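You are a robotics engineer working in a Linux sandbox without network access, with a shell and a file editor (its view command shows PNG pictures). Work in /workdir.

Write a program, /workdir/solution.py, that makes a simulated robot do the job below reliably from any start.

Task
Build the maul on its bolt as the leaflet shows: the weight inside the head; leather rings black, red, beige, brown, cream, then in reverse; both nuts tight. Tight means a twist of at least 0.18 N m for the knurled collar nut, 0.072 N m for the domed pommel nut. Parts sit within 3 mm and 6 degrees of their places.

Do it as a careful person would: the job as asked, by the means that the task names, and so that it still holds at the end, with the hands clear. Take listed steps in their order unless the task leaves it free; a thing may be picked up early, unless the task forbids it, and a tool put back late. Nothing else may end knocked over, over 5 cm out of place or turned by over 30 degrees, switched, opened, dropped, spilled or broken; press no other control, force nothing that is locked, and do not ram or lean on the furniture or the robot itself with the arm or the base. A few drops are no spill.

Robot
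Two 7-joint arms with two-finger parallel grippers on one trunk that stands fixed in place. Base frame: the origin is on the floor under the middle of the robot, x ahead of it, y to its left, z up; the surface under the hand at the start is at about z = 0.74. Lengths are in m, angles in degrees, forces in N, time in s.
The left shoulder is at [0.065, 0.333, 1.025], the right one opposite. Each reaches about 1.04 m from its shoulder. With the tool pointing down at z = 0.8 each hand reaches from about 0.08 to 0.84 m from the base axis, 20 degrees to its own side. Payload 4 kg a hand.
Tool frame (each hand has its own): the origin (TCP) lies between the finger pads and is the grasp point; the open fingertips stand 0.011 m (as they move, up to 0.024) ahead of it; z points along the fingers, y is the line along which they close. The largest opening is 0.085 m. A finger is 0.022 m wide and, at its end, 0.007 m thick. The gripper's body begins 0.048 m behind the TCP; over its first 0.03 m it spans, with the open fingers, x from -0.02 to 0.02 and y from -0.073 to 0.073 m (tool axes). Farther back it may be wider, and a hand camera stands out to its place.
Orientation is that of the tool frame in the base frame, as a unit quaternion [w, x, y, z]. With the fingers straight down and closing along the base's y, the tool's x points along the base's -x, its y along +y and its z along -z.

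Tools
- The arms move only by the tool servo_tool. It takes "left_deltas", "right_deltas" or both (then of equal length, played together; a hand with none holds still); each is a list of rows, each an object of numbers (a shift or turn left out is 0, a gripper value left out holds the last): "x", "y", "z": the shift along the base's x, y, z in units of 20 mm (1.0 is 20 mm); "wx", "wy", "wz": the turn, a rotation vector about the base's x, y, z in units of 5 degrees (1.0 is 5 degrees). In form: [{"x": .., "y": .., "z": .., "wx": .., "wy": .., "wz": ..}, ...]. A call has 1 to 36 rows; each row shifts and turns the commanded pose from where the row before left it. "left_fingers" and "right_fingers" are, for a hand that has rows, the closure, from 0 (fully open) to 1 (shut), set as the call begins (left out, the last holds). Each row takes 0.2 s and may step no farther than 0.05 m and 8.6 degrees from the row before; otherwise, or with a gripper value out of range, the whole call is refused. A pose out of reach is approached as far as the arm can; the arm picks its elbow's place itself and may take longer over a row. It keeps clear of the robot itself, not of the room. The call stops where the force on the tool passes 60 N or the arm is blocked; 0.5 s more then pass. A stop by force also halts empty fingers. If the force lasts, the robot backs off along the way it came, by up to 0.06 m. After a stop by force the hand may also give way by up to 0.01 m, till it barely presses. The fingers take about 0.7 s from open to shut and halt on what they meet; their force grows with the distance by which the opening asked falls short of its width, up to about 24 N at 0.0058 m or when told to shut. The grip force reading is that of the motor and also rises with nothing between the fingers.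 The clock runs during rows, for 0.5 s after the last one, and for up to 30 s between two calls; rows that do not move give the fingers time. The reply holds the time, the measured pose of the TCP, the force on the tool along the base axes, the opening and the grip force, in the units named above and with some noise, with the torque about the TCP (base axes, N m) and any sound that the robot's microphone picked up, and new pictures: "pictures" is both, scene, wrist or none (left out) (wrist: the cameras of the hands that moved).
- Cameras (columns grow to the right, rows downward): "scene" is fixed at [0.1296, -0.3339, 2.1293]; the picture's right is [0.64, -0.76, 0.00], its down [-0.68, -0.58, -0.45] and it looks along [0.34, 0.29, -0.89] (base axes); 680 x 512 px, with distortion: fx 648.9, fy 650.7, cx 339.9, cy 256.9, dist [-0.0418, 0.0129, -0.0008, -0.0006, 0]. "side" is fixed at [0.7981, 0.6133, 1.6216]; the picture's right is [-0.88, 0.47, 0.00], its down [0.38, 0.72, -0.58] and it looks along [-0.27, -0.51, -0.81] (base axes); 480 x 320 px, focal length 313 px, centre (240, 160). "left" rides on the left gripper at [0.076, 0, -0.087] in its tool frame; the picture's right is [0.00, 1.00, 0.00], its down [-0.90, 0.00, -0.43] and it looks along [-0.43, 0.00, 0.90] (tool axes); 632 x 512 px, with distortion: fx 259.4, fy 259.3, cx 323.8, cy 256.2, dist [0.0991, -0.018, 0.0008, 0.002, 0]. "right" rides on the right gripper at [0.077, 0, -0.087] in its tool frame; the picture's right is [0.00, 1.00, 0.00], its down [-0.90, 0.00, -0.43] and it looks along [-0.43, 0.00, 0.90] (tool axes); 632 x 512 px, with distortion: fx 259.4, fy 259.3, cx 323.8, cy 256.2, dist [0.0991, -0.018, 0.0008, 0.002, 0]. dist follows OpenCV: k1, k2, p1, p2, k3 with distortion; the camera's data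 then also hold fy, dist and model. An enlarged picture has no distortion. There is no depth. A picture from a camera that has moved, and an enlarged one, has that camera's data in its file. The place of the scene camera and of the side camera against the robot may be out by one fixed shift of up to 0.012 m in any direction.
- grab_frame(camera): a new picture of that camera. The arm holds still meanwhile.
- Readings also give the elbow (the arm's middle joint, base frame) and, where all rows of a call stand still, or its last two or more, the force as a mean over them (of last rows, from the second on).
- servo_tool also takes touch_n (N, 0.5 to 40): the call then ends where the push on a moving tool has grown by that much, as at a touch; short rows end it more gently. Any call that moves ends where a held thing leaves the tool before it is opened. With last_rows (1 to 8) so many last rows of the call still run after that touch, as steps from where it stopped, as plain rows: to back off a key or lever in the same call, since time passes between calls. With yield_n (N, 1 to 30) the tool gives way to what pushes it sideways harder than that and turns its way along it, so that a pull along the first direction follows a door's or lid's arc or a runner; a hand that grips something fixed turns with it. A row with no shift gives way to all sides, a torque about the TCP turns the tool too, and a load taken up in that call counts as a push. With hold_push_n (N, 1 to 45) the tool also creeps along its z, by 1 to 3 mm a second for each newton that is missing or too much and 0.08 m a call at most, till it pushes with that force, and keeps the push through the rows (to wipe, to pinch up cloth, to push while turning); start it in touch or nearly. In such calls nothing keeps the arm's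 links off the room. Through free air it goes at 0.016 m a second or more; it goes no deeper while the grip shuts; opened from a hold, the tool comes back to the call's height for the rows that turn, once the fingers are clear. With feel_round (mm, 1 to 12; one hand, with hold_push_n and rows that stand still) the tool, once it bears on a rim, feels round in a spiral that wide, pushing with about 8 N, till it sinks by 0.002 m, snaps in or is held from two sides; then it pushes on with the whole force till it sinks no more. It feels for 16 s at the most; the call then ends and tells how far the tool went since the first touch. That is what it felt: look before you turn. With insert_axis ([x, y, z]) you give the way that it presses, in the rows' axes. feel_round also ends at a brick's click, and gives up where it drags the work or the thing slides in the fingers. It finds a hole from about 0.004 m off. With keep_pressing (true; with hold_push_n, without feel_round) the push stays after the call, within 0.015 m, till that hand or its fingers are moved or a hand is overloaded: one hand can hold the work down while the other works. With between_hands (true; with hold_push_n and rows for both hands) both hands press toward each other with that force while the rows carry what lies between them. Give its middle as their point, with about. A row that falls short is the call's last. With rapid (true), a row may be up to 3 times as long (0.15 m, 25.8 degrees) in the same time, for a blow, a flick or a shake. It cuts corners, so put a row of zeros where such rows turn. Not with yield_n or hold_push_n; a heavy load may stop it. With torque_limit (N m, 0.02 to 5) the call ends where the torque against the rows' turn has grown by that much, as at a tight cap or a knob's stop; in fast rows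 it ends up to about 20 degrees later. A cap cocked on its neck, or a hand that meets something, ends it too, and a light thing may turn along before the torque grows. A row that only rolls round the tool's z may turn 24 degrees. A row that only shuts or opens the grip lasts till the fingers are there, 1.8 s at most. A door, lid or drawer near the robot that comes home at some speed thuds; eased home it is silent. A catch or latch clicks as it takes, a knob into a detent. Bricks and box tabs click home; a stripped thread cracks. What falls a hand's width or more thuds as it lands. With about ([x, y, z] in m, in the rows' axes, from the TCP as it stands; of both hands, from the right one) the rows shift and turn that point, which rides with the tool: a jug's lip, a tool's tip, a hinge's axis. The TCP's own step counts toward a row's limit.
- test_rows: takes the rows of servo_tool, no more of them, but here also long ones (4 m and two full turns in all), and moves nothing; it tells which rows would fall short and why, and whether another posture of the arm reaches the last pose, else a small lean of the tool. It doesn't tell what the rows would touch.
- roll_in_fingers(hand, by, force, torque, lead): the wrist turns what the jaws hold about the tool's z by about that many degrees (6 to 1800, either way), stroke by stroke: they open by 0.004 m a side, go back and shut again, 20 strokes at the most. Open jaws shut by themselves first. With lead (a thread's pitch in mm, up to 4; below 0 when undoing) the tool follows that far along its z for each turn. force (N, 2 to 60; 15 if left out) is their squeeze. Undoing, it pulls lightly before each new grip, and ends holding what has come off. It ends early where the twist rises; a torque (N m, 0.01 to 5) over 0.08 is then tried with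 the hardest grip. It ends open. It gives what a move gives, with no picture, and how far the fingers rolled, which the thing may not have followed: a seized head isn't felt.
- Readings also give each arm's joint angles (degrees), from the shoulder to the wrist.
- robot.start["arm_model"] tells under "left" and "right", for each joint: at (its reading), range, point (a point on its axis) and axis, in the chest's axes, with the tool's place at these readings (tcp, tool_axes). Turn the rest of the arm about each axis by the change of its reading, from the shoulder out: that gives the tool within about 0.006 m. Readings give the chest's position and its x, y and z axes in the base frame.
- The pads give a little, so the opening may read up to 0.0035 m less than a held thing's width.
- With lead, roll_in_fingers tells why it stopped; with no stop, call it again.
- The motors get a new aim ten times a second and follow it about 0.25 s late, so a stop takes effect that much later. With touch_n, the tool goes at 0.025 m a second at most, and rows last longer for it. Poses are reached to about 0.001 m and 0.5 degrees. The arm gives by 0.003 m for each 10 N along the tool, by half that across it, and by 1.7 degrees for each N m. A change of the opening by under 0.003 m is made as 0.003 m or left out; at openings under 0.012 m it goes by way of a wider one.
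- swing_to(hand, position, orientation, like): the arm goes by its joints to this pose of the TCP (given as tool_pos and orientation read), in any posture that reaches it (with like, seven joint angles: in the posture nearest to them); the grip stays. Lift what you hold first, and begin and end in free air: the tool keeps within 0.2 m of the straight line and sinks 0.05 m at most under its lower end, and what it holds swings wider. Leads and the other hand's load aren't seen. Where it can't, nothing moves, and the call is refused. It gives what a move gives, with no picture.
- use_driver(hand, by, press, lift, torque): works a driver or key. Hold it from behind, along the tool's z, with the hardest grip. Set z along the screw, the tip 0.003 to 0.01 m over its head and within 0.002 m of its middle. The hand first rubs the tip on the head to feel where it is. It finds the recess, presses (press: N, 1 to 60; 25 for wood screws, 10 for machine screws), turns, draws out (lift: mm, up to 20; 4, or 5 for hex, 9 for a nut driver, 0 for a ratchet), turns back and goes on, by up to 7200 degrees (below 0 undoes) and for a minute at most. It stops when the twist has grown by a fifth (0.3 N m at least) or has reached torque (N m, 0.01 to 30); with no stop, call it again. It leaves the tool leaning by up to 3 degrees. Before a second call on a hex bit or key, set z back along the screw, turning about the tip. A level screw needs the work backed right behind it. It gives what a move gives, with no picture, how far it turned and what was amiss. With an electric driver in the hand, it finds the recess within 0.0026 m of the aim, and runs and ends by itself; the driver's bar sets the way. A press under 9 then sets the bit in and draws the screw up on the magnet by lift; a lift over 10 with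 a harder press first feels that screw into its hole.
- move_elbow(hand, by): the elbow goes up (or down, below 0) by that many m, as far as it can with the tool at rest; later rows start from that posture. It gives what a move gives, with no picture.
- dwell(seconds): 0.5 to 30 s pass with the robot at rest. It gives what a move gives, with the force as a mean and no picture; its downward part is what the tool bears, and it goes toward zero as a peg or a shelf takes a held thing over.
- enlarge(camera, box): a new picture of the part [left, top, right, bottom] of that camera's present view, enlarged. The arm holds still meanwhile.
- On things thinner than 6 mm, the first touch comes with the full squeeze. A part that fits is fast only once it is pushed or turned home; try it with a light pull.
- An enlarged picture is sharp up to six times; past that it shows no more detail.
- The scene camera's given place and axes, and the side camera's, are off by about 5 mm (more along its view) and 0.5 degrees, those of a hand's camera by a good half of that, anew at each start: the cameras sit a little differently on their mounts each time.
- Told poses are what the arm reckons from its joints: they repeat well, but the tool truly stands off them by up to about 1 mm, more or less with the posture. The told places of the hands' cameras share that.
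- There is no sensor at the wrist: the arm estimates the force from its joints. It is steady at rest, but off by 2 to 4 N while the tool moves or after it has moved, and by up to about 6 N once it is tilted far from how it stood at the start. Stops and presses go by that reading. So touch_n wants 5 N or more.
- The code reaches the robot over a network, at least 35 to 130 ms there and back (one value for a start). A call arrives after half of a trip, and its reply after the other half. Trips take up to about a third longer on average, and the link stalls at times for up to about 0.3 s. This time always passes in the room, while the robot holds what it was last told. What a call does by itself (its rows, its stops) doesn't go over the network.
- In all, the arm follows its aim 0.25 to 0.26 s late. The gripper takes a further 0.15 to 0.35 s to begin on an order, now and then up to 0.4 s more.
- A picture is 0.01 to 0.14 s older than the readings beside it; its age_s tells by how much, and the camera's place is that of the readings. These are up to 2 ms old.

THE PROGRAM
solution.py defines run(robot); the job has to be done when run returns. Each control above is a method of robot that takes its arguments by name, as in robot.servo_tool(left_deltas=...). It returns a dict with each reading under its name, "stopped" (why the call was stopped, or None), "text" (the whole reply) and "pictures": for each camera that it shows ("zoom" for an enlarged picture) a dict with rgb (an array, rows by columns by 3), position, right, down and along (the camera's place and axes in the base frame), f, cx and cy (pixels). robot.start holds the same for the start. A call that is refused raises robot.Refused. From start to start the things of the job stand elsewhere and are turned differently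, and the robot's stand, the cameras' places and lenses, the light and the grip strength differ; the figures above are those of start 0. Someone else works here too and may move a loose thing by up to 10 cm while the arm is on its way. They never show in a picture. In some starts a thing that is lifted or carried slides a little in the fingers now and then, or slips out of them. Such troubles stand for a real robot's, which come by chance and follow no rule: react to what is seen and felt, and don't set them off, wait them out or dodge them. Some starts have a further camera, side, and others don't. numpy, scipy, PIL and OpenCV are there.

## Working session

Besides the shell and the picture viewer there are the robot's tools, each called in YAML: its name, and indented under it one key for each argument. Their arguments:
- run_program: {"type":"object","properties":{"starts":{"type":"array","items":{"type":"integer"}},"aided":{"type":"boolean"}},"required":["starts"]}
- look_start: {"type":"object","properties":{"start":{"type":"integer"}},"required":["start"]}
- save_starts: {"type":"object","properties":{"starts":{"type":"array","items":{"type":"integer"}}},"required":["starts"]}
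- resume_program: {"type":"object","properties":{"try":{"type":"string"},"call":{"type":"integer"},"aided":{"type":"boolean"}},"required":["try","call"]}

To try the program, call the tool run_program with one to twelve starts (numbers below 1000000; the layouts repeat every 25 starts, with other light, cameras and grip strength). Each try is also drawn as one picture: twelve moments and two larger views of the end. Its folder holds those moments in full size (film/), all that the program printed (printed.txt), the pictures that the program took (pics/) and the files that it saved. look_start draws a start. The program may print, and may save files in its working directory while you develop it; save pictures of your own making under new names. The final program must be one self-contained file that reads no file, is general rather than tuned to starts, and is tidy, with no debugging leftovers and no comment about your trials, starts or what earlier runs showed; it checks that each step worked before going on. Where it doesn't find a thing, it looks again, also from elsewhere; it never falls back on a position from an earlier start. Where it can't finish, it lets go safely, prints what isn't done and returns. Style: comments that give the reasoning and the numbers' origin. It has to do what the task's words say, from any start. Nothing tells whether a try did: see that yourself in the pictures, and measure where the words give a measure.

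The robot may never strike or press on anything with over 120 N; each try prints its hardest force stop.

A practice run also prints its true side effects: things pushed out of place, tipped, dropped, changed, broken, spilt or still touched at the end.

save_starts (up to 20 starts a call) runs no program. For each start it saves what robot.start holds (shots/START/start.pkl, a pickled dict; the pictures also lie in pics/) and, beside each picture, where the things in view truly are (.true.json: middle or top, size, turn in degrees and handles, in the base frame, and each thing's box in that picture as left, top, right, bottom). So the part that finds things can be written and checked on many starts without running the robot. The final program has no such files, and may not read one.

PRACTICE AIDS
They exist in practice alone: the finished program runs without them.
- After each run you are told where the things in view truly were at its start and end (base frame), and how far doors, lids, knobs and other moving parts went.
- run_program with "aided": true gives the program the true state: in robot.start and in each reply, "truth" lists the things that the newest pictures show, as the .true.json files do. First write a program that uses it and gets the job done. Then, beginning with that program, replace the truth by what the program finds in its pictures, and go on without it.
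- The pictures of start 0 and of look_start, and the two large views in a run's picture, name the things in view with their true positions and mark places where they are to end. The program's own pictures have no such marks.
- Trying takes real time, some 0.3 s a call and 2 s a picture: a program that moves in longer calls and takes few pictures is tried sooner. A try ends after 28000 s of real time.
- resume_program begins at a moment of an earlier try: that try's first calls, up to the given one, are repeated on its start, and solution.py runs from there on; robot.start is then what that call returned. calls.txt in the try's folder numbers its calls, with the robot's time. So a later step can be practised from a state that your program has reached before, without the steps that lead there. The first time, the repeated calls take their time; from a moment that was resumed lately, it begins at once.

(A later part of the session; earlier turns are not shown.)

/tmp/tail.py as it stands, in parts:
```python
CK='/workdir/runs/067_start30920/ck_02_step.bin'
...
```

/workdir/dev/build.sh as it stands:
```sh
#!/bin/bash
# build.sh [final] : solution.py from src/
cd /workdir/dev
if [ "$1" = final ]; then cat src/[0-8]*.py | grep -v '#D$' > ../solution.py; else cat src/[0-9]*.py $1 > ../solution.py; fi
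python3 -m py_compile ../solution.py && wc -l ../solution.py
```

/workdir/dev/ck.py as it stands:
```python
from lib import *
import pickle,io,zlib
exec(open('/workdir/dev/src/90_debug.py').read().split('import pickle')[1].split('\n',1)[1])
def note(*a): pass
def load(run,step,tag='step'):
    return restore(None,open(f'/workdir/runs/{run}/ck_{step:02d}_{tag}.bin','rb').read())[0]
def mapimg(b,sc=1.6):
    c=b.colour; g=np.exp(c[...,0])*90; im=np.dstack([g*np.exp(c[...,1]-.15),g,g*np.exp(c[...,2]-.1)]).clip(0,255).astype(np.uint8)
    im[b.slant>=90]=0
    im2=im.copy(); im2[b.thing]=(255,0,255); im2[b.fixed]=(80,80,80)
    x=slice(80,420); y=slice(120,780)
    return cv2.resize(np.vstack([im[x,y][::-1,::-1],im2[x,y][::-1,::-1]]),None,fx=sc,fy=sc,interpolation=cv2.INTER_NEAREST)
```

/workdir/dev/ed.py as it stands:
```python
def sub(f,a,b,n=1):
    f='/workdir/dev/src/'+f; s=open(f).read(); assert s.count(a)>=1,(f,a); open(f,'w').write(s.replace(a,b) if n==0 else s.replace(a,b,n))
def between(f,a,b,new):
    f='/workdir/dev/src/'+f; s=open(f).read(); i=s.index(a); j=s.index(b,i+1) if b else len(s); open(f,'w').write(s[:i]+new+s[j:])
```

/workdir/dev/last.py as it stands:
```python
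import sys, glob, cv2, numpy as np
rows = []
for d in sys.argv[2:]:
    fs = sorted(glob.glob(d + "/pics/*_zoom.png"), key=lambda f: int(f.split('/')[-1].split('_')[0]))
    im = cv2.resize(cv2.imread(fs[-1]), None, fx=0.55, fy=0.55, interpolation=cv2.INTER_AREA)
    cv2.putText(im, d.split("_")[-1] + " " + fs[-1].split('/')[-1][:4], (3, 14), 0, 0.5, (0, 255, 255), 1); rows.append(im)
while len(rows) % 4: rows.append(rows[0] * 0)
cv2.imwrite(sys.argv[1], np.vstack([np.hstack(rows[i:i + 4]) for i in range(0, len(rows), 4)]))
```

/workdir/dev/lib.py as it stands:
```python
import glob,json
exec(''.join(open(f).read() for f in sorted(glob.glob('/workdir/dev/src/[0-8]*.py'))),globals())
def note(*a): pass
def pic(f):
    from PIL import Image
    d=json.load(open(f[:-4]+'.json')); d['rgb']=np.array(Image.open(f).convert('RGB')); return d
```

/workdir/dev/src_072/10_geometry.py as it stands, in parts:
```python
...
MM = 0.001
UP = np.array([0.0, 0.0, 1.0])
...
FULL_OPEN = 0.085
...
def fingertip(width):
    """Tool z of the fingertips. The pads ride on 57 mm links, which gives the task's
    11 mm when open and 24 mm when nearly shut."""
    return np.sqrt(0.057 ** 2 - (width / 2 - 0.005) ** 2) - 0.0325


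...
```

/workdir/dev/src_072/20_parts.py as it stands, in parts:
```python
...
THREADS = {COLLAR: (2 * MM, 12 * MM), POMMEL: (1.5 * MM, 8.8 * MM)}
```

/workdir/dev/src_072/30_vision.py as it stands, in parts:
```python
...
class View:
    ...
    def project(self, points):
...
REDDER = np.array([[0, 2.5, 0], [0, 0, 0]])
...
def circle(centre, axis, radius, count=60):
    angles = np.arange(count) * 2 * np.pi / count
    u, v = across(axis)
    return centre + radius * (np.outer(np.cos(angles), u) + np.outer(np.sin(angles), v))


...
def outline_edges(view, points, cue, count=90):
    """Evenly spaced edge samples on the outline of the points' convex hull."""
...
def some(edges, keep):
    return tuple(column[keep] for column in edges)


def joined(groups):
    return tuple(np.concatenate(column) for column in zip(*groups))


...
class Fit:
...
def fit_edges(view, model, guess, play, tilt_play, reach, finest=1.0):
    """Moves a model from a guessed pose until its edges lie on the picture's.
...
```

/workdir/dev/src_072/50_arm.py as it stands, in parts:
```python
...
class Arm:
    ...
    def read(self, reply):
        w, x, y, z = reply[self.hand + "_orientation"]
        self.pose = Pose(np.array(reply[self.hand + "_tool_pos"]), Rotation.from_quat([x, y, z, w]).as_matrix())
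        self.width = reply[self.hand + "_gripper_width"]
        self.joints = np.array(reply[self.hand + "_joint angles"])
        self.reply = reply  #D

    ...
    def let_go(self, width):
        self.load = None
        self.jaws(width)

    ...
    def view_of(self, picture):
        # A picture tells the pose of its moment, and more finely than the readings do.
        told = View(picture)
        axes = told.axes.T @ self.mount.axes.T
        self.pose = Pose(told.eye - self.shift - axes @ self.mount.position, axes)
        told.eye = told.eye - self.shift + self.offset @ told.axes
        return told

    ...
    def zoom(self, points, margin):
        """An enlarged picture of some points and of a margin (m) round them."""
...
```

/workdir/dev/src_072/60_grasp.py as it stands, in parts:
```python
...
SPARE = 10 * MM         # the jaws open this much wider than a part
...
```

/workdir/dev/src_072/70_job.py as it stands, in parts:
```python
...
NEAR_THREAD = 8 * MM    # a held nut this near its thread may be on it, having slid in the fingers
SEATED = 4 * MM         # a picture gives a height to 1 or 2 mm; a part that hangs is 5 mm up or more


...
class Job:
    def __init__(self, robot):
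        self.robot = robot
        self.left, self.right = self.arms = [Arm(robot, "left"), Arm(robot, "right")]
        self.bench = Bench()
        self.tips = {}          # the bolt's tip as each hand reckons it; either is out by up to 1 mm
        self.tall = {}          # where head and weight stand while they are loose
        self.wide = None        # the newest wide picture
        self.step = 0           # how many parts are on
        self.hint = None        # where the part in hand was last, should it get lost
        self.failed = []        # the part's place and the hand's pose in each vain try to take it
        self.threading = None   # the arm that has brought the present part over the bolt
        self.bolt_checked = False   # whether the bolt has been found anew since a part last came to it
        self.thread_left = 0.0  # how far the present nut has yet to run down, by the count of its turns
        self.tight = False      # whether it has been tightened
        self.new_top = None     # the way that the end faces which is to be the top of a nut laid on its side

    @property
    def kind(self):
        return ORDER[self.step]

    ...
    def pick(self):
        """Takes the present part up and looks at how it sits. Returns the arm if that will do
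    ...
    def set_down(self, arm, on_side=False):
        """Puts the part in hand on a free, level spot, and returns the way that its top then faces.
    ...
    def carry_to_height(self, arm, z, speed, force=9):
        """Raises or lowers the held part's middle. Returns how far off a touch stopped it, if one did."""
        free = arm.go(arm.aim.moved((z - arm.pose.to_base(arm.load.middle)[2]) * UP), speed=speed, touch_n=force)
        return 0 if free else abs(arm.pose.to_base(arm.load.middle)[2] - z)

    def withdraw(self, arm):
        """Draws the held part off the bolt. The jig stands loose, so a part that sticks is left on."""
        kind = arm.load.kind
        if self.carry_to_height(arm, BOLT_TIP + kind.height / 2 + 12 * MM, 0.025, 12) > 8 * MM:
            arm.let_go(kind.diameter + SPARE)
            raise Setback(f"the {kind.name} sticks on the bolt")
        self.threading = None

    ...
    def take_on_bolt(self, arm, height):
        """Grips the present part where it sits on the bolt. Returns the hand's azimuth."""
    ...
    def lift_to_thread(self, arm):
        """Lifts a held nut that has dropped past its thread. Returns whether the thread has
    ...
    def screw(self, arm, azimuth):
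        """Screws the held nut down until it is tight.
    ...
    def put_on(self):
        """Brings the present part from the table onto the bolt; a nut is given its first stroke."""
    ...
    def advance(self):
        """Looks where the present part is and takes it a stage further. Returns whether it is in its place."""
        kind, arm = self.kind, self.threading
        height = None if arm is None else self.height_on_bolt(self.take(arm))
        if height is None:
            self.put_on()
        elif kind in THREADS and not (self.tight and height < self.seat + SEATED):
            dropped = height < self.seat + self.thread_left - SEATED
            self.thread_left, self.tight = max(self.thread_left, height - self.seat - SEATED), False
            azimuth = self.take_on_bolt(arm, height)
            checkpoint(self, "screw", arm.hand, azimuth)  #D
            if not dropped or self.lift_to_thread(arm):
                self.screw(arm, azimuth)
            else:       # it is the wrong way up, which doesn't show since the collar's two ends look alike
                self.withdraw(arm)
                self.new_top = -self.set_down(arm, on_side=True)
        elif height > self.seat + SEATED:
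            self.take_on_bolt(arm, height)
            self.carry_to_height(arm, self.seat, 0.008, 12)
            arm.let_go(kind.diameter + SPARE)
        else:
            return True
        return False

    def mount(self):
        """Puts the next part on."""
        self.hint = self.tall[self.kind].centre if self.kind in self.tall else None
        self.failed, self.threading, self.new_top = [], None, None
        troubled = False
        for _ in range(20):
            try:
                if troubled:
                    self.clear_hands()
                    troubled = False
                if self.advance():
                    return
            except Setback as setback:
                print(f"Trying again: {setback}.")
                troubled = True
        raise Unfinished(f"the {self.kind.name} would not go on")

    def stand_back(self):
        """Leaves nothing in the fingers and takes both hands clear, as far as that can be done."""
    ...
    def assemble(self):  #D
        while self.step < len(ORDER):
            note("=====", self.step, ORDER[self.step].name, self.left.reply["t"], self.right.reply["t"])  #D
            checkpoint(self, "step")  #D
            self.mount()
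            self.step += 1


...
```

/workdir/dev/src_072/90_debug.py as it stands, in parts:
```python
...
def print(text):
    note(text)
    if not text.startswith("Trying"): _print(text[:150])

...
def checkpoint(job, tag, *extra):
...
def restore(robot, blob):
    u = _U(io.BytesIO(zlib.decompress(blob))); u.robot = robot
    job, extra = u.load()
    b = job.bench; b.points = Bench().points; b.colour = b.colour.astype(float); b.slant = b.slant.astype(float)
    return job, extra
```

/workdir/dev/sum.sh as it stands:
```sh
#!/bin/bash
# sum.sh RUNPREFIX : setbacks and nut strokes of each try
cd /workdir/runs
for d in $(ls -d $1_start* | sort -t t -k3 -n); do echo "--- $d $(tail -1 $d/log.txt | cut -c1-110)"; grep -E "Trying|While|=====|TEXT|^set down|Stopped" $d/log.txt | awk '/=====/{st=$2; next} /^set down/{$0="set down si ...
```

run_program:
  starts: [50715]
  aided: true

```text
start 50715: the program ran to its end; ended at 868 s after 515 calls; force stops 0; side effects: none; picture: runs/073_start50715/film.png
truly, at the start (base frame, m): brass head plate middle [0.675, 0.225, 0.759], turned -90.0 degrees; nylon head middle [0.824, 0.269, 0.771], turned 159.0 degrees; brass head plate middle [0.765, 0.145, 0.759], turned -90.0 degrees; steel weight middle [0.722, -0.015, 0.755], turned -176.0 degrees; black leather ring middle [0.416, -0.304, 0.745], turned -130.0 degrees; red leather ring middle [0.598, 0.032, 0.753], turned -101.0 degrees; beige leather ring middle [0.788, -0.296, 0.753], turned 89.0 degrees; brown leather ring middle [0.787, 0.054, 0.753], turned -91.0 degrees; cream leather ring middle [0.678, -0.427, 0.753], turned 144.0 degrees; cream leather ring middle [0.46, 0.085, 0.745], turned -175.0 degrees; brown leather ring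 middle [0.48, -0.258, 0.745], turned -31.0 degrees; beige leather ring middle [0.623, -0.279, 0.753], turned -30.0 degrees; red leather ring middle [0.408, -0.396, 0.745], turned 165.0 degrees; black leather ring middle [0.579, 0.139, 0.753], turned -118.0 degrees; butt washer middle [0.682, -0.484, 0.758], turned -90.0 degrees; knurled collar nut middle [0.646, 0.152, 0.754], turned -86.0 degrees
truly, at the end (base frame, m): brass head plate middle [0.675, -0.12, 0.825], turned -121.0 degrees; nylon head middle [0.675, -0.12, 0.796], turned 96.0 degrees; brass head plate middle [0.675, -0.12, 0.767], turned -116.0 degrees; steel weight middle [0.675, -0.12, 0.796], turned 77.0 degrees; black leather ring middle [0.674, -0.12, 0.845], turned 170.0 degrees; red leather ring middle [0.598, 0.032, 0.753], turned -101.0 degrees; beige leather ring middle [0.788, -0.296, 0.753], turned 89.0 degrees; brown leather ring middle [0.787, 0.054, 0.753], turned -91.0 degrees; cream leather ring middle [0.678, -0.427, 0.753], turned 144.0 degrees; cream leather ring middle [0.46, 0.085, 0.745], turned -175.0 degrees; brown leather ring middle [0.48, -0.258, 0.745], turned -31.0 degrees; beige leather ring middle [0.623, -0.279, 0.753], turned -30.0 degrees; red leather ring middle [0.675, -0.12, 0.855], turned 120.0 degrees; black leather ring middle [0.579, 0.139, 0.753], turned -118.0 degrees; butt washer middle [0.682, -0.484, 0.758], turned -90.0 degrees; knurled collar nut middle [0.675, -0.12, 0.834], turned -114.0 degrees
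```

```bash
cd /workdir; grep -E "^(calib|tip|offsets|on bolt|line up|final|in hand|=====|\[\()|lowered 8[45]" runs/073_start50715/log.txt | cut -c1-170; grep -E "^mount" runs/073_start50715/log.txt | sed -n '6p;10p' | cut -c1-200; echo; for d in runs/067_*; do echo $d $(grep "^on bolt" $d/log.txt | tr -d '[]' | awk '$5<6{printf "%.1f ", $5}'); done
```

```text
calib left [-2.8 0.5 5.6] 0.535
calib left [-2.8 0.9 5.6] 0.415
calib right [2.8 0.2 -1.3] 0.57
calib right [2.8 0.2 -1.3] 0.545
tip [676.2 -119.9 955.5] 0.725
tip [675.5 -118.6 955.5] 0.733
tip [675.0 -119.9 955.5] 0.96
tip [674.5 -120.2 955.5] 0.96
offsets [-2.8 0.5 5.6] [2.8 0.2 -1.3] tips [674.7 -120.1 955.5] [675.8 -119.2 955.5]
===== 0 brass plate
final [764.9 145.0 758.8] 0 0.891 {err -0.1 0.0 -0.2 tilt 0 yaw -90.0}
in hand [-0.0 -0.0 -0.5] 50.2 0.855 w 0.048 {err 0.1 0.3 -0.8 tilt 0 yaw -90.0}
line up [-0.0 0.0 -0.1] 50.6 0.799 tip [0.4 -0.1 -0.0] 0.82
  lowered 846.0 short 0 F [-1.7 0.0 0.5] {err -25.8 20.2 -124.6 tilt 0 yaw -111.0}
on bolt [-0.4 0.1 -0.4] 0.526 {err -0.4 0.9 -0.4 tilt 0 yaw -113.0}
===== 1 steel weight
final [646.3 1.6 754.8] 90.0 0.802 {err -0.7 -0.4 -0.2 tilt 90 yaw -78.0}
in hand [-0.3 0.0 -0.2] 50.3 0.764 w 0.0294 {err 0.5 -0.2 0.4 tilt 90 yaw -78.0}
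line up [0.0 -0.0 -0.1] 50.3 0.867 tip [-0.1 -0.1 -0.0] 0.911
on bolt [0.3 0.1 -0.2] 0.583 {err 0.3 -0.3 -0.4 tilt 180 yaw 80.0}
===== 2 nylon head
final [823.9 268.4 770.7] 11.5 0.688 {err -0.1 -0.6 -0.3 tilt 12 yaw 159.0}
in hand [0.4 -0.0 -0.8] 49.8 0.7 w 0.0512 {err -0.2 0.1 0.1 tilt 12 yaw 159.0}
line up [0.0 -0.0 -0.1] 49.8 0.717 tip [-0.1 -0.1 -0.0] 0.866
  lowered 850.6 short 0 F [0.2 0.2 -0.6] {err -28.1 20.9 -143.8 tilt 0 yaw 99.0}
  lowered 842.6 short 0 F [-0.7 0.5 0.1] {err -28.0 20.7 -151.1 tilt 0 yaw 99.0}
on bolt [-0.1 1.0 -0.1] 0.676 {err -0.2 0.6 -0.1 tilt 0 yaw 99.0}
===== 3 brass plate
final [675.0 224.8 758.9] 0 0.896 {err 0.0 -0.2 -0.1 tilt 0 yaw -90.0}
in hand [0.1 -0.0 -0.4] 49.9 0.894 w 0.0477 {err 0.0 -0.1 -0.5 tilt 0 yaw -90.0}
line up [0.0 0.0 -0.2] 50.5 0.787 tip [0.3 -0.1 0.0] 0.763
  lowered 846.0 short 0 F [-0.200 -0.600 0.800] {err 0.0 0.5 79.0 tilt 0 yaw -113.0}
on bolt [0.0 1.0 -0.8] 0.554 {err 0.1 0.5 -0.8 tilt 0 yaw -117.0}
===== 4 collar nut
final [645.9 152.2 754.1] 0 0.882 {err -0.1 0.2 0.1 tilt 0 yaw -86.0}
in hand [0.6 -0.0 -0.2] 49.9 0.859 w 0.032 {err -0.1 0.8 -0.0 tilt 0 yaw -86.0}
line up [0.0 -0.0 -0.1] 49.8 0.852 tip [-0.1 0.3 -0.0] 0.88
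  lowered 849.0 short 0 F [0.3 -1.2 1.6] {err -19.9 14.4 -125.4 tilt 0 yaw -105.0}
  lowered 845.0 short 0 F [0.0 -0.3 1.9] {err -20.1 14.9 -128.3 tilt 0 yaw -105.0}
on bolt [-0.5 0.5 11.7] 0.671 {err -0.4 0.3 -0.3 tilt 0 yaw -139.0}
on bolt [-0.3 0.6 -0.1] 0.593 {err -0.2 0.3 -0.1 tilt 0 yaw -114.0}
===== 5 black ring
final [416.5 -304.7 745.1] 0 0.872 {err 0.5 -0.7 0.1 tilt 0 yaw -130.0}
in hand [-0.1 -0.0 -0.2] 38.0 0.871 w 0.0275 {err -0.0 -1.3 0.0 tilt 0 yaw -130.0}
line up [0.0 0.0 -0.1] 38.0 0.821 tip [-0.8 -0.1 0.0] 0.71
  lowered 848.0 short 0 F [0.7 -0.4 -0.7] {err -21.6 -7.2 -120.6 tilt 1 yaw 170.0}
  lowered 845.7 short 0 F [-0.9 -1.2 3.3] {err -21.3 -7.3 -120.7 tilt 1 yaw 170.0}
on bolt [0.0 0.2 4.3] 0.592 {err 1.1 0.9 4.3 tilt 0 yaw 170.0}
on bolt [0.2 0.5 3.8] 0.603 {err 1.3 1.1 3.8 tilt 0 yaw 170.0}
final [408.6 -397.8 745.1] 0 0.93 {err 0.6 -1.8 0.1 tilt 0 yaw 165.0}
in hand [-0.1 -0.0 -0.2] 38.0 0.886 w 0.0291 {err 0.3 -1.5 0.1 tilt 0 yaw 165.0}
line up [0.0 0.0 -0.1] 38.0 0.856 tip [0.9 0.2 0.0] 0.71
  lowered 855.7 short 0 F [-0.900 -0.900 1.000] {err 23.5 9.1 -110.6 tilt 1 yaw 119.0}
tips [675.1 -120.3 955.5] [676.0 -119.2 955.5]
on bolt [0.2 0.2 4.6] 0.643 {err 1.2 1.0 4.6 tilt 0 yaw 120.0}
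[('red leather ring', [0.598, 0.032, 0.753]), ('red leather ring', [0.675, -0.12, 0.855])]
mount left [76.5 0.1 -86.8] shift [0.1 1.1 0.5] residual [0.1 -0.1 0.1 0.1 0.1 -0.1 0.0 0.1 -0.2 -0.2 -0.1 0.1 -0.1 -0.1 0.0]
mount right [76.4 -0.1 -86.6] shift [0.7 0.6 -0.2] residual [0.0 -0.0 -0.0 -0.2 0.1 -0.1 0.2 -0.1 -0.1 -0.3 -0.0 0.2 0.2 0.1 0.0]

runs/067_start30001 -0.4 0.1 0.2 -0.1 0.4 -0.1 0.4 -0.4 -0.1 -0.5 -0.0 0.0 -0.7 -0.3 -0.1 -1.4 0.3
runs/067_start30102 0.0 0.3 0.4 -0.0 0.8 -0.6 -0.1 1.7 0.2 1.2 0.8 1.3 1.7 1.8 1.6 1.2 2.2
runs/067_start30206 -0.3 0.1 0.6 0.2 0.3 -0.5 -0.1 0.1 -0.1 -0.2 1.3 0.4 0.1 -0.5 0.3 -0.7 0.4
runs/067_start30309 0.5 0.4 0.9 -0.2 0.6 -0.1 0.3 -0.0 -0.1 0.1 0.5 0.2 0.1 -0.3 -0.8 -0.6 -0.1
runs/067_start30410 -0.2 -0.1 0.3 0.0 0.6 0.0 0.0 0.5 0.5 0.5 0.5 0.5 0.8 0.4 0.4 -0.3 0.8
runs/067_start30512 -0.6 -0.4 -0.1 -0.6 -0.4 -0.7 -0.4 0.6 0.3 0.4 -0.3 -0.1 0.7 0.9 0.1 -0.3 0.8
runs/067_start30615 0.1 0.2 0.7 -0.4 0.1 0.3 0.2 0.9 0.5 0.5 0.8 0.2 0.7 0.0 -0.5 -0.1 1.2
runs/067_start30716 -0.6 -0.4 0.1 -0.5 0.0 -0.0 0.4 0.2 0.4 0.1 0.4 0.2 0.2 0.1 0.1 -0.5 1.1
runs/067_start30819 -0.6 -0.2 -0.6 -0.7 -1.1 -1.0 -0.6 0.3 0.2 0.3 0.8 -0.4 0.0 0.8 -0.1 -0.2 0.6
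runs/067_start30920 -0.4 -0.3 0.4 -0.1 0.3 -0.9 0.1 0.3 -0.1 0.3 0.1 0.1 0.1 -0.3 -0.3 0.0 0.8
runs/067_start31022 -0.2 0.2 0.2 -0.1 -0.8 -0.5 -0.0 0.2 -0.1 -0.1 0.6 0.4 -0.0 -0.5 -0.3 -0.2 1.1
runs/067_start31124 0.3 0.6 0.9 0.3 0.8 0.0 0.6 0.3 0.9 1.1 0.8 1.2 1.3 0.6 1.0 0.5 0.7
```

```bash
cd /workdir/dev; python3 - <<'E'
from ed import *
sub("70_job.py", """        self.tight = False      # whether it has been tightened
""", """        self.tight = False      # whether it has been tightened
        self.pushed_at = np.inf     # how high the present part seemed when it was last pushed or screwed down
""")
sub("70_job.py", """        self.threading = None
        if (arm := self.pick()) is None:
""", """        self.threading, self.pushed_at = None, np.inf
        if (arm := self.pick()) is None:
""")
between("70_job.py", "        if height is None:\n            self.put_on()", "    def mount(self):", """        if height is None:
            self.put_on()
            return False
        # A hand's pictures can be out by more than SEATED, but then always alike. So a part that seems
        # a little too high is home after all if another push or tightening hasn't moved it.
        unmoved = abs(height - self.pushed_at) < 1.5 * MM
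        home = height < self.seat + (SEATED_IF_FIRM if unmoved else SEATED)
        if home and (self.tight or kind not in THREADS):
            return True
        azimuth = self.take_on_bolt(arm, height)
        if kind in THREADS:
            dropped = height < self.seat + self.thread_left - SEATED
            self.thread_left, self.tight = max(self.thread_left, height - self.seat - SEATED), False
            checkpoint(self, "screw", arm.hand, azimuth)  #D
            if not dropped or self.lift_to_thread(arm):
                self.screw(arm, azimuth)
            else:       # it is the wrong way up, which doesn't show since the collar's two ends look alike
                self.withdraw(arm)
                self.new_top = -self.set_down(arm, on_side=True)
        else:
            self.carry_to_height(arm, self.seat, 0.008, 12)
            arm.let_go(kind.diameter + SPARE)
        self.pushed_at = height
        return False

""")
sub("70_job.py", """SEATED = 4 * MM         # a picture gives a height to 1 or 2 mm; a part that hangs is 5 mm up or more
""", """SEATED = 4 * MM         # how high over its seat a part may seem: a picture gives a height to 1 or 2 mm
SEATED_IF_FIRM = 7 * MM     # the same once it won't go lower; the nearest edge that could hold it is 8.8 mm up
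""")
E
diff src_072/70_job.py src/70_job.py; cat > x22.py <<'E'

def run(robot):
    job, extra = restore(robot, open(CK, "rb").read())
    for a in job.arms: a.read(robot.start); a.aim = a.pose
    try:
        job.assemble(); print("done")
    except (Unfinished, Setback, robot.Refused) as e: print(f"Stopped: {e}")
    job.stand_back()
E
cd ..; dev/res.sh 073_start50715 6 x22.py; grep checkpoint runs/073_start50715/log.txt | tail -3
```

```text
7c7,8
< SEATED = 4 * MM         # a picture gives a height to 1 or 2 mm; a part that hangs is 5 mm up or more
---
> SEATED = 4 * MM         # how high over its seat a part may seem: a picture gives a height to 1 or 2 mm
> SEATED_IF_FIRM = 7 * MM     # the same once it won't go lower; the nearest edge that could hold it is 8.8 mm up
33a35
>         self.pushed_at = np.inf     # how high the present part seemed when it was last pushed or screwed down
634c636
<         self.threading = None
---
>         self.threading, self.pushed_at = None, np.inf
651c653,661
<         elif kind in THREADS and not (self.tight and height < self.seat + SEATED):
---
>             return False
>         # A hand's pictures can be out by more than SEATED, but then always alike. So a part that seems
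>         # a little too high is home after all if another push or tightening hasn't moved it.
>         unmoved = abs(height - self.pushed_at) < 1.5 * MM
>         home = height < self.seat + (SEATED_IF_FIRM if unmoved else SEATED)
>         if home and (self.tight or kind not in THREADS):
>             return True
>         azimuth = self.take_on_bolt(arm, height)
>         if kind in THREADS:
654d663
<             azimuth = self.take_on_bolt(arm, height)
661,662c670
<         elif height > self.seat + SEATED:
<             self.take_on_bolt(arm, height)
---
>         else:
665,666c673
<         else:
<             return True
---
>         self.pushed_at = height
1914 ../solution.py
call 484 811.0 s servo_tool
checkpoint 5 step t 743.7
checkpoint 6 step t 811.0
checkpoint 6 on t 865.2
```

resume_program:
  try: "073_start50715"
  call: 484

```text
start 50715: the program ran to its end; ended at 1827 s after 646 calls; force stops 0; side effects: none; picture: runs/074_start50715/film.png
truly, at the start (base frame, m): brass head plate middle [0.675, 0.225, 0.759], turned -90.0 degrees; nylon head middle [0.824, 0.269, 0.771], turned 159.0 degrees; brass head plate middle [0.765, 0.145, 0.759], turned -90.0 degrees; steel weight middle [0.722, -0.015, 0.755], turned -176.0 degrees; black leather ring middle [0.416, -0.304, 0.745], turned -130.0 degrees; red leather ring middle [0.598, 0.032, 0.753], turned -101.0 degrees; beige leather ring middle [0.788, -0.296, 0.753], turned 89.0 degrees; brown leather ring middle [0.787, 0.054, 0.753], turned -91.0 degrees; cream leather ring middle [0.678, -0.427, 0.753], turned 144.0 degrees; cream leather ring middle [0.46, 0.085, 0.745], turned -175.0 degrees; brown leather ring middle [0.48, -0.258, 0.745], turned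 -31.0 degrees; beige leather ring middle [0.623, -0.279, 0.753], turned -30.0 degrees; red leather ring middle [0.408, -0.396, 0.745], turned 165.0 degrees; black leather ring middle [0.579, 0.139, 0.753], turned -118.0 degrees; butt washer middle [0.682, -0.484, 0.758], turned -90.0 degrees; knurled collar nut middle [0.646, 0.152, 0.754], turned -86.0 degrees
truly, at the end (base frame, m): brass head plate middle [0.675, -0.12, 0.825], turned -121.0 degrees; nylon head middle [0.675, -0.12, 0.796], turned 95.0 degrees; brass head plate middle [0.675, -0.12, 0.767], turned -116.0 degrees; steel weight middle [0.675, -0.12, 0.796], turned 76.0 degrees; black leather ring middle [0.675, -0.12, 0.845], turned 155.0 degrees; red leather ring middle [0.675, -0.12, 0.924], turned -137.0 degrees; beige leather ring middle [0.675, -0.12, 0.915], turned 64.0 degrees; brown leather ring middle [0.675, -0.12, 0.905], turned -129.0 degrees; cream leather ring middle [0.675, -0.12, 0.895], turned 147.0 degrees; cream leather ring middle [0.675, -0.12, 0.885], turned 159.0 degrees; brown leather ring middle [0.675, -0.12, 0.875], turned -101.0 degrees; beige leather ring middle [0.675, -0.12, 0.865], turned -34.0 degrees; red leather ring middle [0.675, -0.12, 0.855], turned 103.0 degrees; black leather ring middle [0.675, -0.12, 0.934], turned -164.0 degrees; butt washer middle [0.675, -0.12, 0.942], turned -94.0 degrees; knurled collar nut middle [0.675, -0.12, 0.834], turned -116.0 degrees
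done
```

```bash
cd /workdir; grep -E "^(on bolt|=====|Trying)" runs/074_start50715/log.txt | awk '/=====/{printf "\n%s %s %s:",$2,$3,$4; next} /^on bolt/{gsub(/[\[\]]/,""); printf " %s",$5; next} {printf " [%s]",$0}'; echo; dev/sum.sh 074; python3 dev/last.py view/j.png runs/072_start5{0001,0102,0204,0306,0408,0509,0612,0818,0922,1023,1124} runs/074_start50715
```

```text
6 red ring: 4.0 5.1
7 beige ring: 4.4 4.7
8 brown ring: 4.8 4.7
9 cream ring: 0.1
10 cream ring: 5.6 5.5
11 brown ring: -0.4
12 beige ring: 5.1 5.0
13 red ring: -0.5
14 black ring: -0.1
15 butt washer: [Trying again: the butt washer has shifted in the fingers.] 3.9
16 pommel nut: 13.4 4.2 4.7
--- 074_start50715 done
   1x 15: the butt washer has shifted in the fingers.
   1x 15: set down side False
| 1984/2 1990/5 1992/1 1995/2 2025/0 2030/4 2033/2 2036/3 2047/10 2048/1 2050/2 2058/8 2080/21 2081/1 2083/2 2085/2 2091/5 2092/1 2094/1 2095/1 
```

View /workdir/view/j.png

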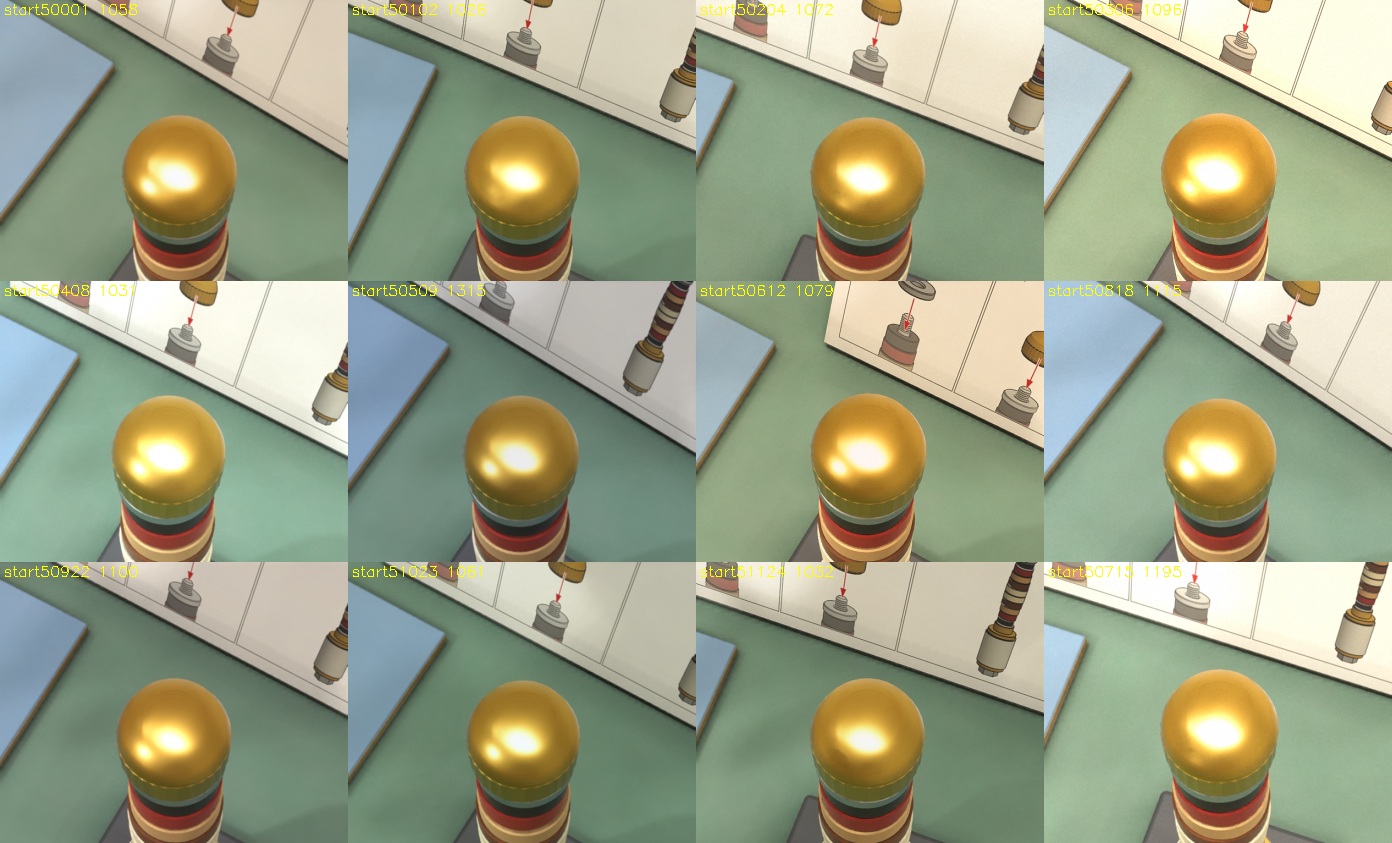

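```bash
cd /workdir/dev; grep -hE "^(  foot|grasp)" ../runs/074_start50715/log.txt | awk '/foot/{d=$2-$3; next} {printf "%s %.1f; ", $2, d}'; echo; cat > t34.py <<'E'
from ck import *
import os
run='073_start50715'
job=load(run,0); tiles=[]
zs=sorted(glob.glob(f'/workdir/runs/{run}/pics/*zoom.png'))[:4]
for f,arm in ((zs[0],job.left),(zs[2],job.right)):
    off=arm.offset.copy(); arm.offset=np.zeros(3)
    v=arm.view_of(pic(f)); tool=arm.pose
    tip, corner = fingertip(FULL_OPEN), 3.5 * MM
    arc = np.linspace(0, np.pi / 2, 7)
    half = [(0.011 - corner * (1 - np.cos(a)), tip - corner * (1 - np.sin(a))) for a in arc]; half.append((0.011, tip - 0.03))
    pads = [np.array([[s * x, side * (FULL_OPEN / 2 + y), z] for x, z in half for s in (1, -1) for y in (0, 6.5 * MM)]) for side in (1, -1)]
    def fingertips(centre, _):
        edges = joined([outline_edges(v, centre + pad @ tool.axes.T, REDDER, 200) for pad in pads])
        return some(edges, (edges[0] - centre) @ tool.axes[:, 2] > tip - 0.009)
    for d in np.arange(-6,7,3):
        for reach in (4,1.5):
            fit=fit_edges(v,fingertips,Fit(tool.position+d*MM*v.axes[2],UP),5*MM,0.01,reach*MM)
            print(arm.hand,d,reach,(v.axes@(tool.position-fit.centre)*1000).round(1),round(fit.score,2),end=' | ')
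    print()
    im=cv2.resize(cv2.imread(f),None,fx=3,fy=3); px=v.project(fingertips(tool.position-off@v.axes,0)[0])*3+1
    for p in px: cv2.circle(im,tuple(p.astype(int)),1,(0,0,255),-1)
    for side in (px[:,0]<948,px[:,0]>948):
        c=px[side].mean(0).astype(int); tiles.append(im[c[1]-170:c[1]+170,max(c[0]-170,0):max(c[0]-170,0)+340])
cv2.imwrite('/workdir/view/m.png',np.hstack(tiles))
E
OMP_NUM_THREADS=1 python3 t34.py; cd ../runs; for d in 067_*; do echo $d $(grep "^calib right" $d/log.txt | tail -1 | cut -c12-) foot $(grep -hE "^(  foot|grasp)" $d/log.txt | awk '/foot/{d=$2-$3; next} {s[$2]+=d; n[$2]++} END{for(k in s) printf "%s %.1f ",k,s[k]/n[k]}'); done
```

```text
right -0.3; right 4.2; right -0.4; left -0.6; right 4.2; left 0.2; right -0.6; left -1.6; left -0.4; right 3.4; right -2.1; right 4.0; 
left -6 4 [-2.8  0.5  5.6] 0.53 | left -6 1.5 [-2.8  0.5  5.6] 0.53 | left -3 4 [-2.8  0.5  5.6] 0.53 | left -3 1.5 [-2.8  0.5  5.6] 0.54 | left 0 4 [-2.8  0.5  5.6] 0.53 | left 0 1.5 [-2.8  0.5  5.6] 0.53 | left 3 4 [-2.8  0.5  5.5] 0.53 | left 3 1.5 [-0.8 -1.  -0.4] 0.3 | left 6 4 [-2.8  0.5  5.5] 0.53 | left 6 1.5 [-0.7 -1.  -0.5] 0.3 | 
right -6 4 [ 2.8  0.2 -1.3] 0.57 | right -6 1.5 [ 2.8  0.2 -1.3] 0.57 | right -3 4 [ 2.8  0.2 -1.3] 0.57 | right -3 1.5 [ 2.8  0.2 -1.3] 0.56 | right 0 4 [ 2.8  0.2 -1.3] 0.56 | right 0 1.5 [ 2.8  0.2 -1.3] 0.56 | right 3 4 [ 2.8  0.2 -1.3] 0.56 | right 3 1.5 [ 2.8  0.2 -1.3] 0.56 | right 6 4 [ 2.8  0.2 -1.3] 0.55 | right 6 1.5 [ 2.8  0.2 -1.3] 0.55 | 
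067_start30001 [0.0 0.8 -7.2] 0.61 foot left -1.1 right -0.8
067_start30102 [0.7 0.7 1.5] 0.453 foot left -0.1 right 0.9
067_start30206 [0.9 1.4 3.1] 0.415 foot left 0.5 right 0.2
067_start30309 [-4.6 -1.3 0.7] 0.614 foot left 0.1 right -0.6
067_start30410 [1.0 3.1 -2.9] 0.451 foot left -0.2 right 0.2
067_start30512 [0.9 -0.1 3.9] 0.511 foot left -1.0 right -0.1
067_start30615 [-1.4 0.5 1.4] 0.551 foot left -1.0 right 0.0
067_start30716 [-1.0 0.8 -2.2] 0.561 foot left -0.5 right -0.1
067_start30819 [0.2 0.5 -0.4] 0.424 foot left -0.5 right -0.2
067_start30920 [0.5 -0.4 -2.6] 0.487 foot left -0.5 right -0.2
067_start31022 [0.9 1.8 5.9] 0.465 foot left -0.4 right -0.1
067_start31124 [-1.2 1.1 -5.0] 0.485 foot left -0.1 right -0.0
```

View /workdir/view/m.png

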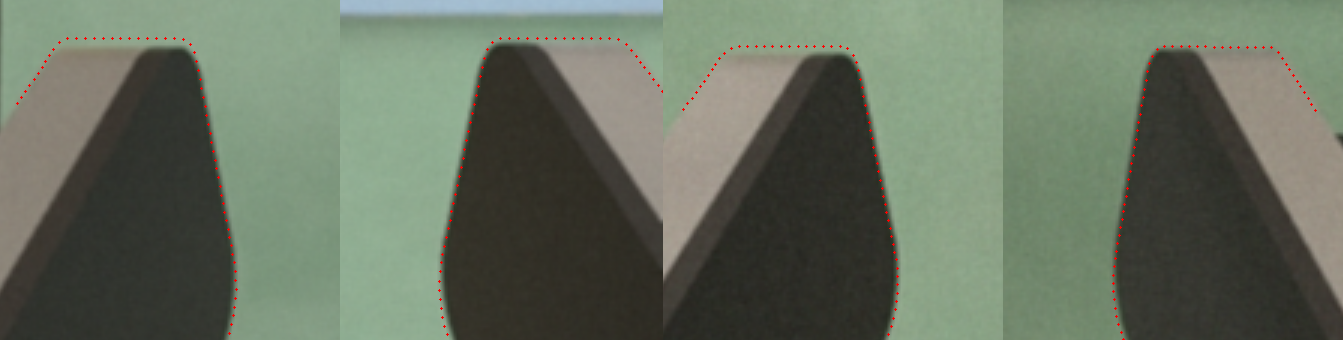

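```bash
cd /workdir; cp -r dev/src dev/src_075; dev/build.sh final; cp solution.py dev/final_075.py; md5sum solution.py; awk 'length>120' solution.py; grep -nE "note\(|checkpoint|keep_truth|truth|#D|open\(|pickle" solution.py; awk '/def advance/,/def mount/' solution.py
```

```text
1822 ../solution.py
f6d7161a139b861098641c8e7e385f56  solution.py
    def advance(self):
        """Looks where the present part is and takes it a stage further. Returns whether it is in its place."""
        kind, arm = self.kind, self.threading
        height = None if arm is None else self.height_on_bolt(self.take(arm))
        if height is None:
            self.put_on()
            return False
        # A hand's pictures can be out by more than SEATED, but then always alike. So a part that seems
        # a little too high is home after all if another push or tightening hasn't moved it.
        unmoved = abs(height - self.pushed_at) < 1.5 * MM
        home = height < self.seat + (SEATED_IF_FIRM if unmoved else SEATED)
        if home and (self.tight or kind not in THREADS):
            return True
        azimuth = self.take_on_bolt(arm, height)
        if kind in THREADS:
            dropped = height < self.seat + self.thread_left - SEATED
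            self.thread_left, self.tight = max(self.thread_left, height - self.seat - SEATED), False
            if not dropped or self.lift_to_thread(arm):
                self.screw(arm, azimuth)
            else:       # it is the wrong way up, which doesn't show since the collar's two ends look alike
                self.withdraw(arm)
                self.new_top = -self.set_down(arm, on_side=True)
        else:
            self.carry_to_height(arm, self.seat, 0.008, 12)
            arm.let_go(kind.diameter + SPARE)
        self.pushed_at = height
        return False

    def mount(self):
```

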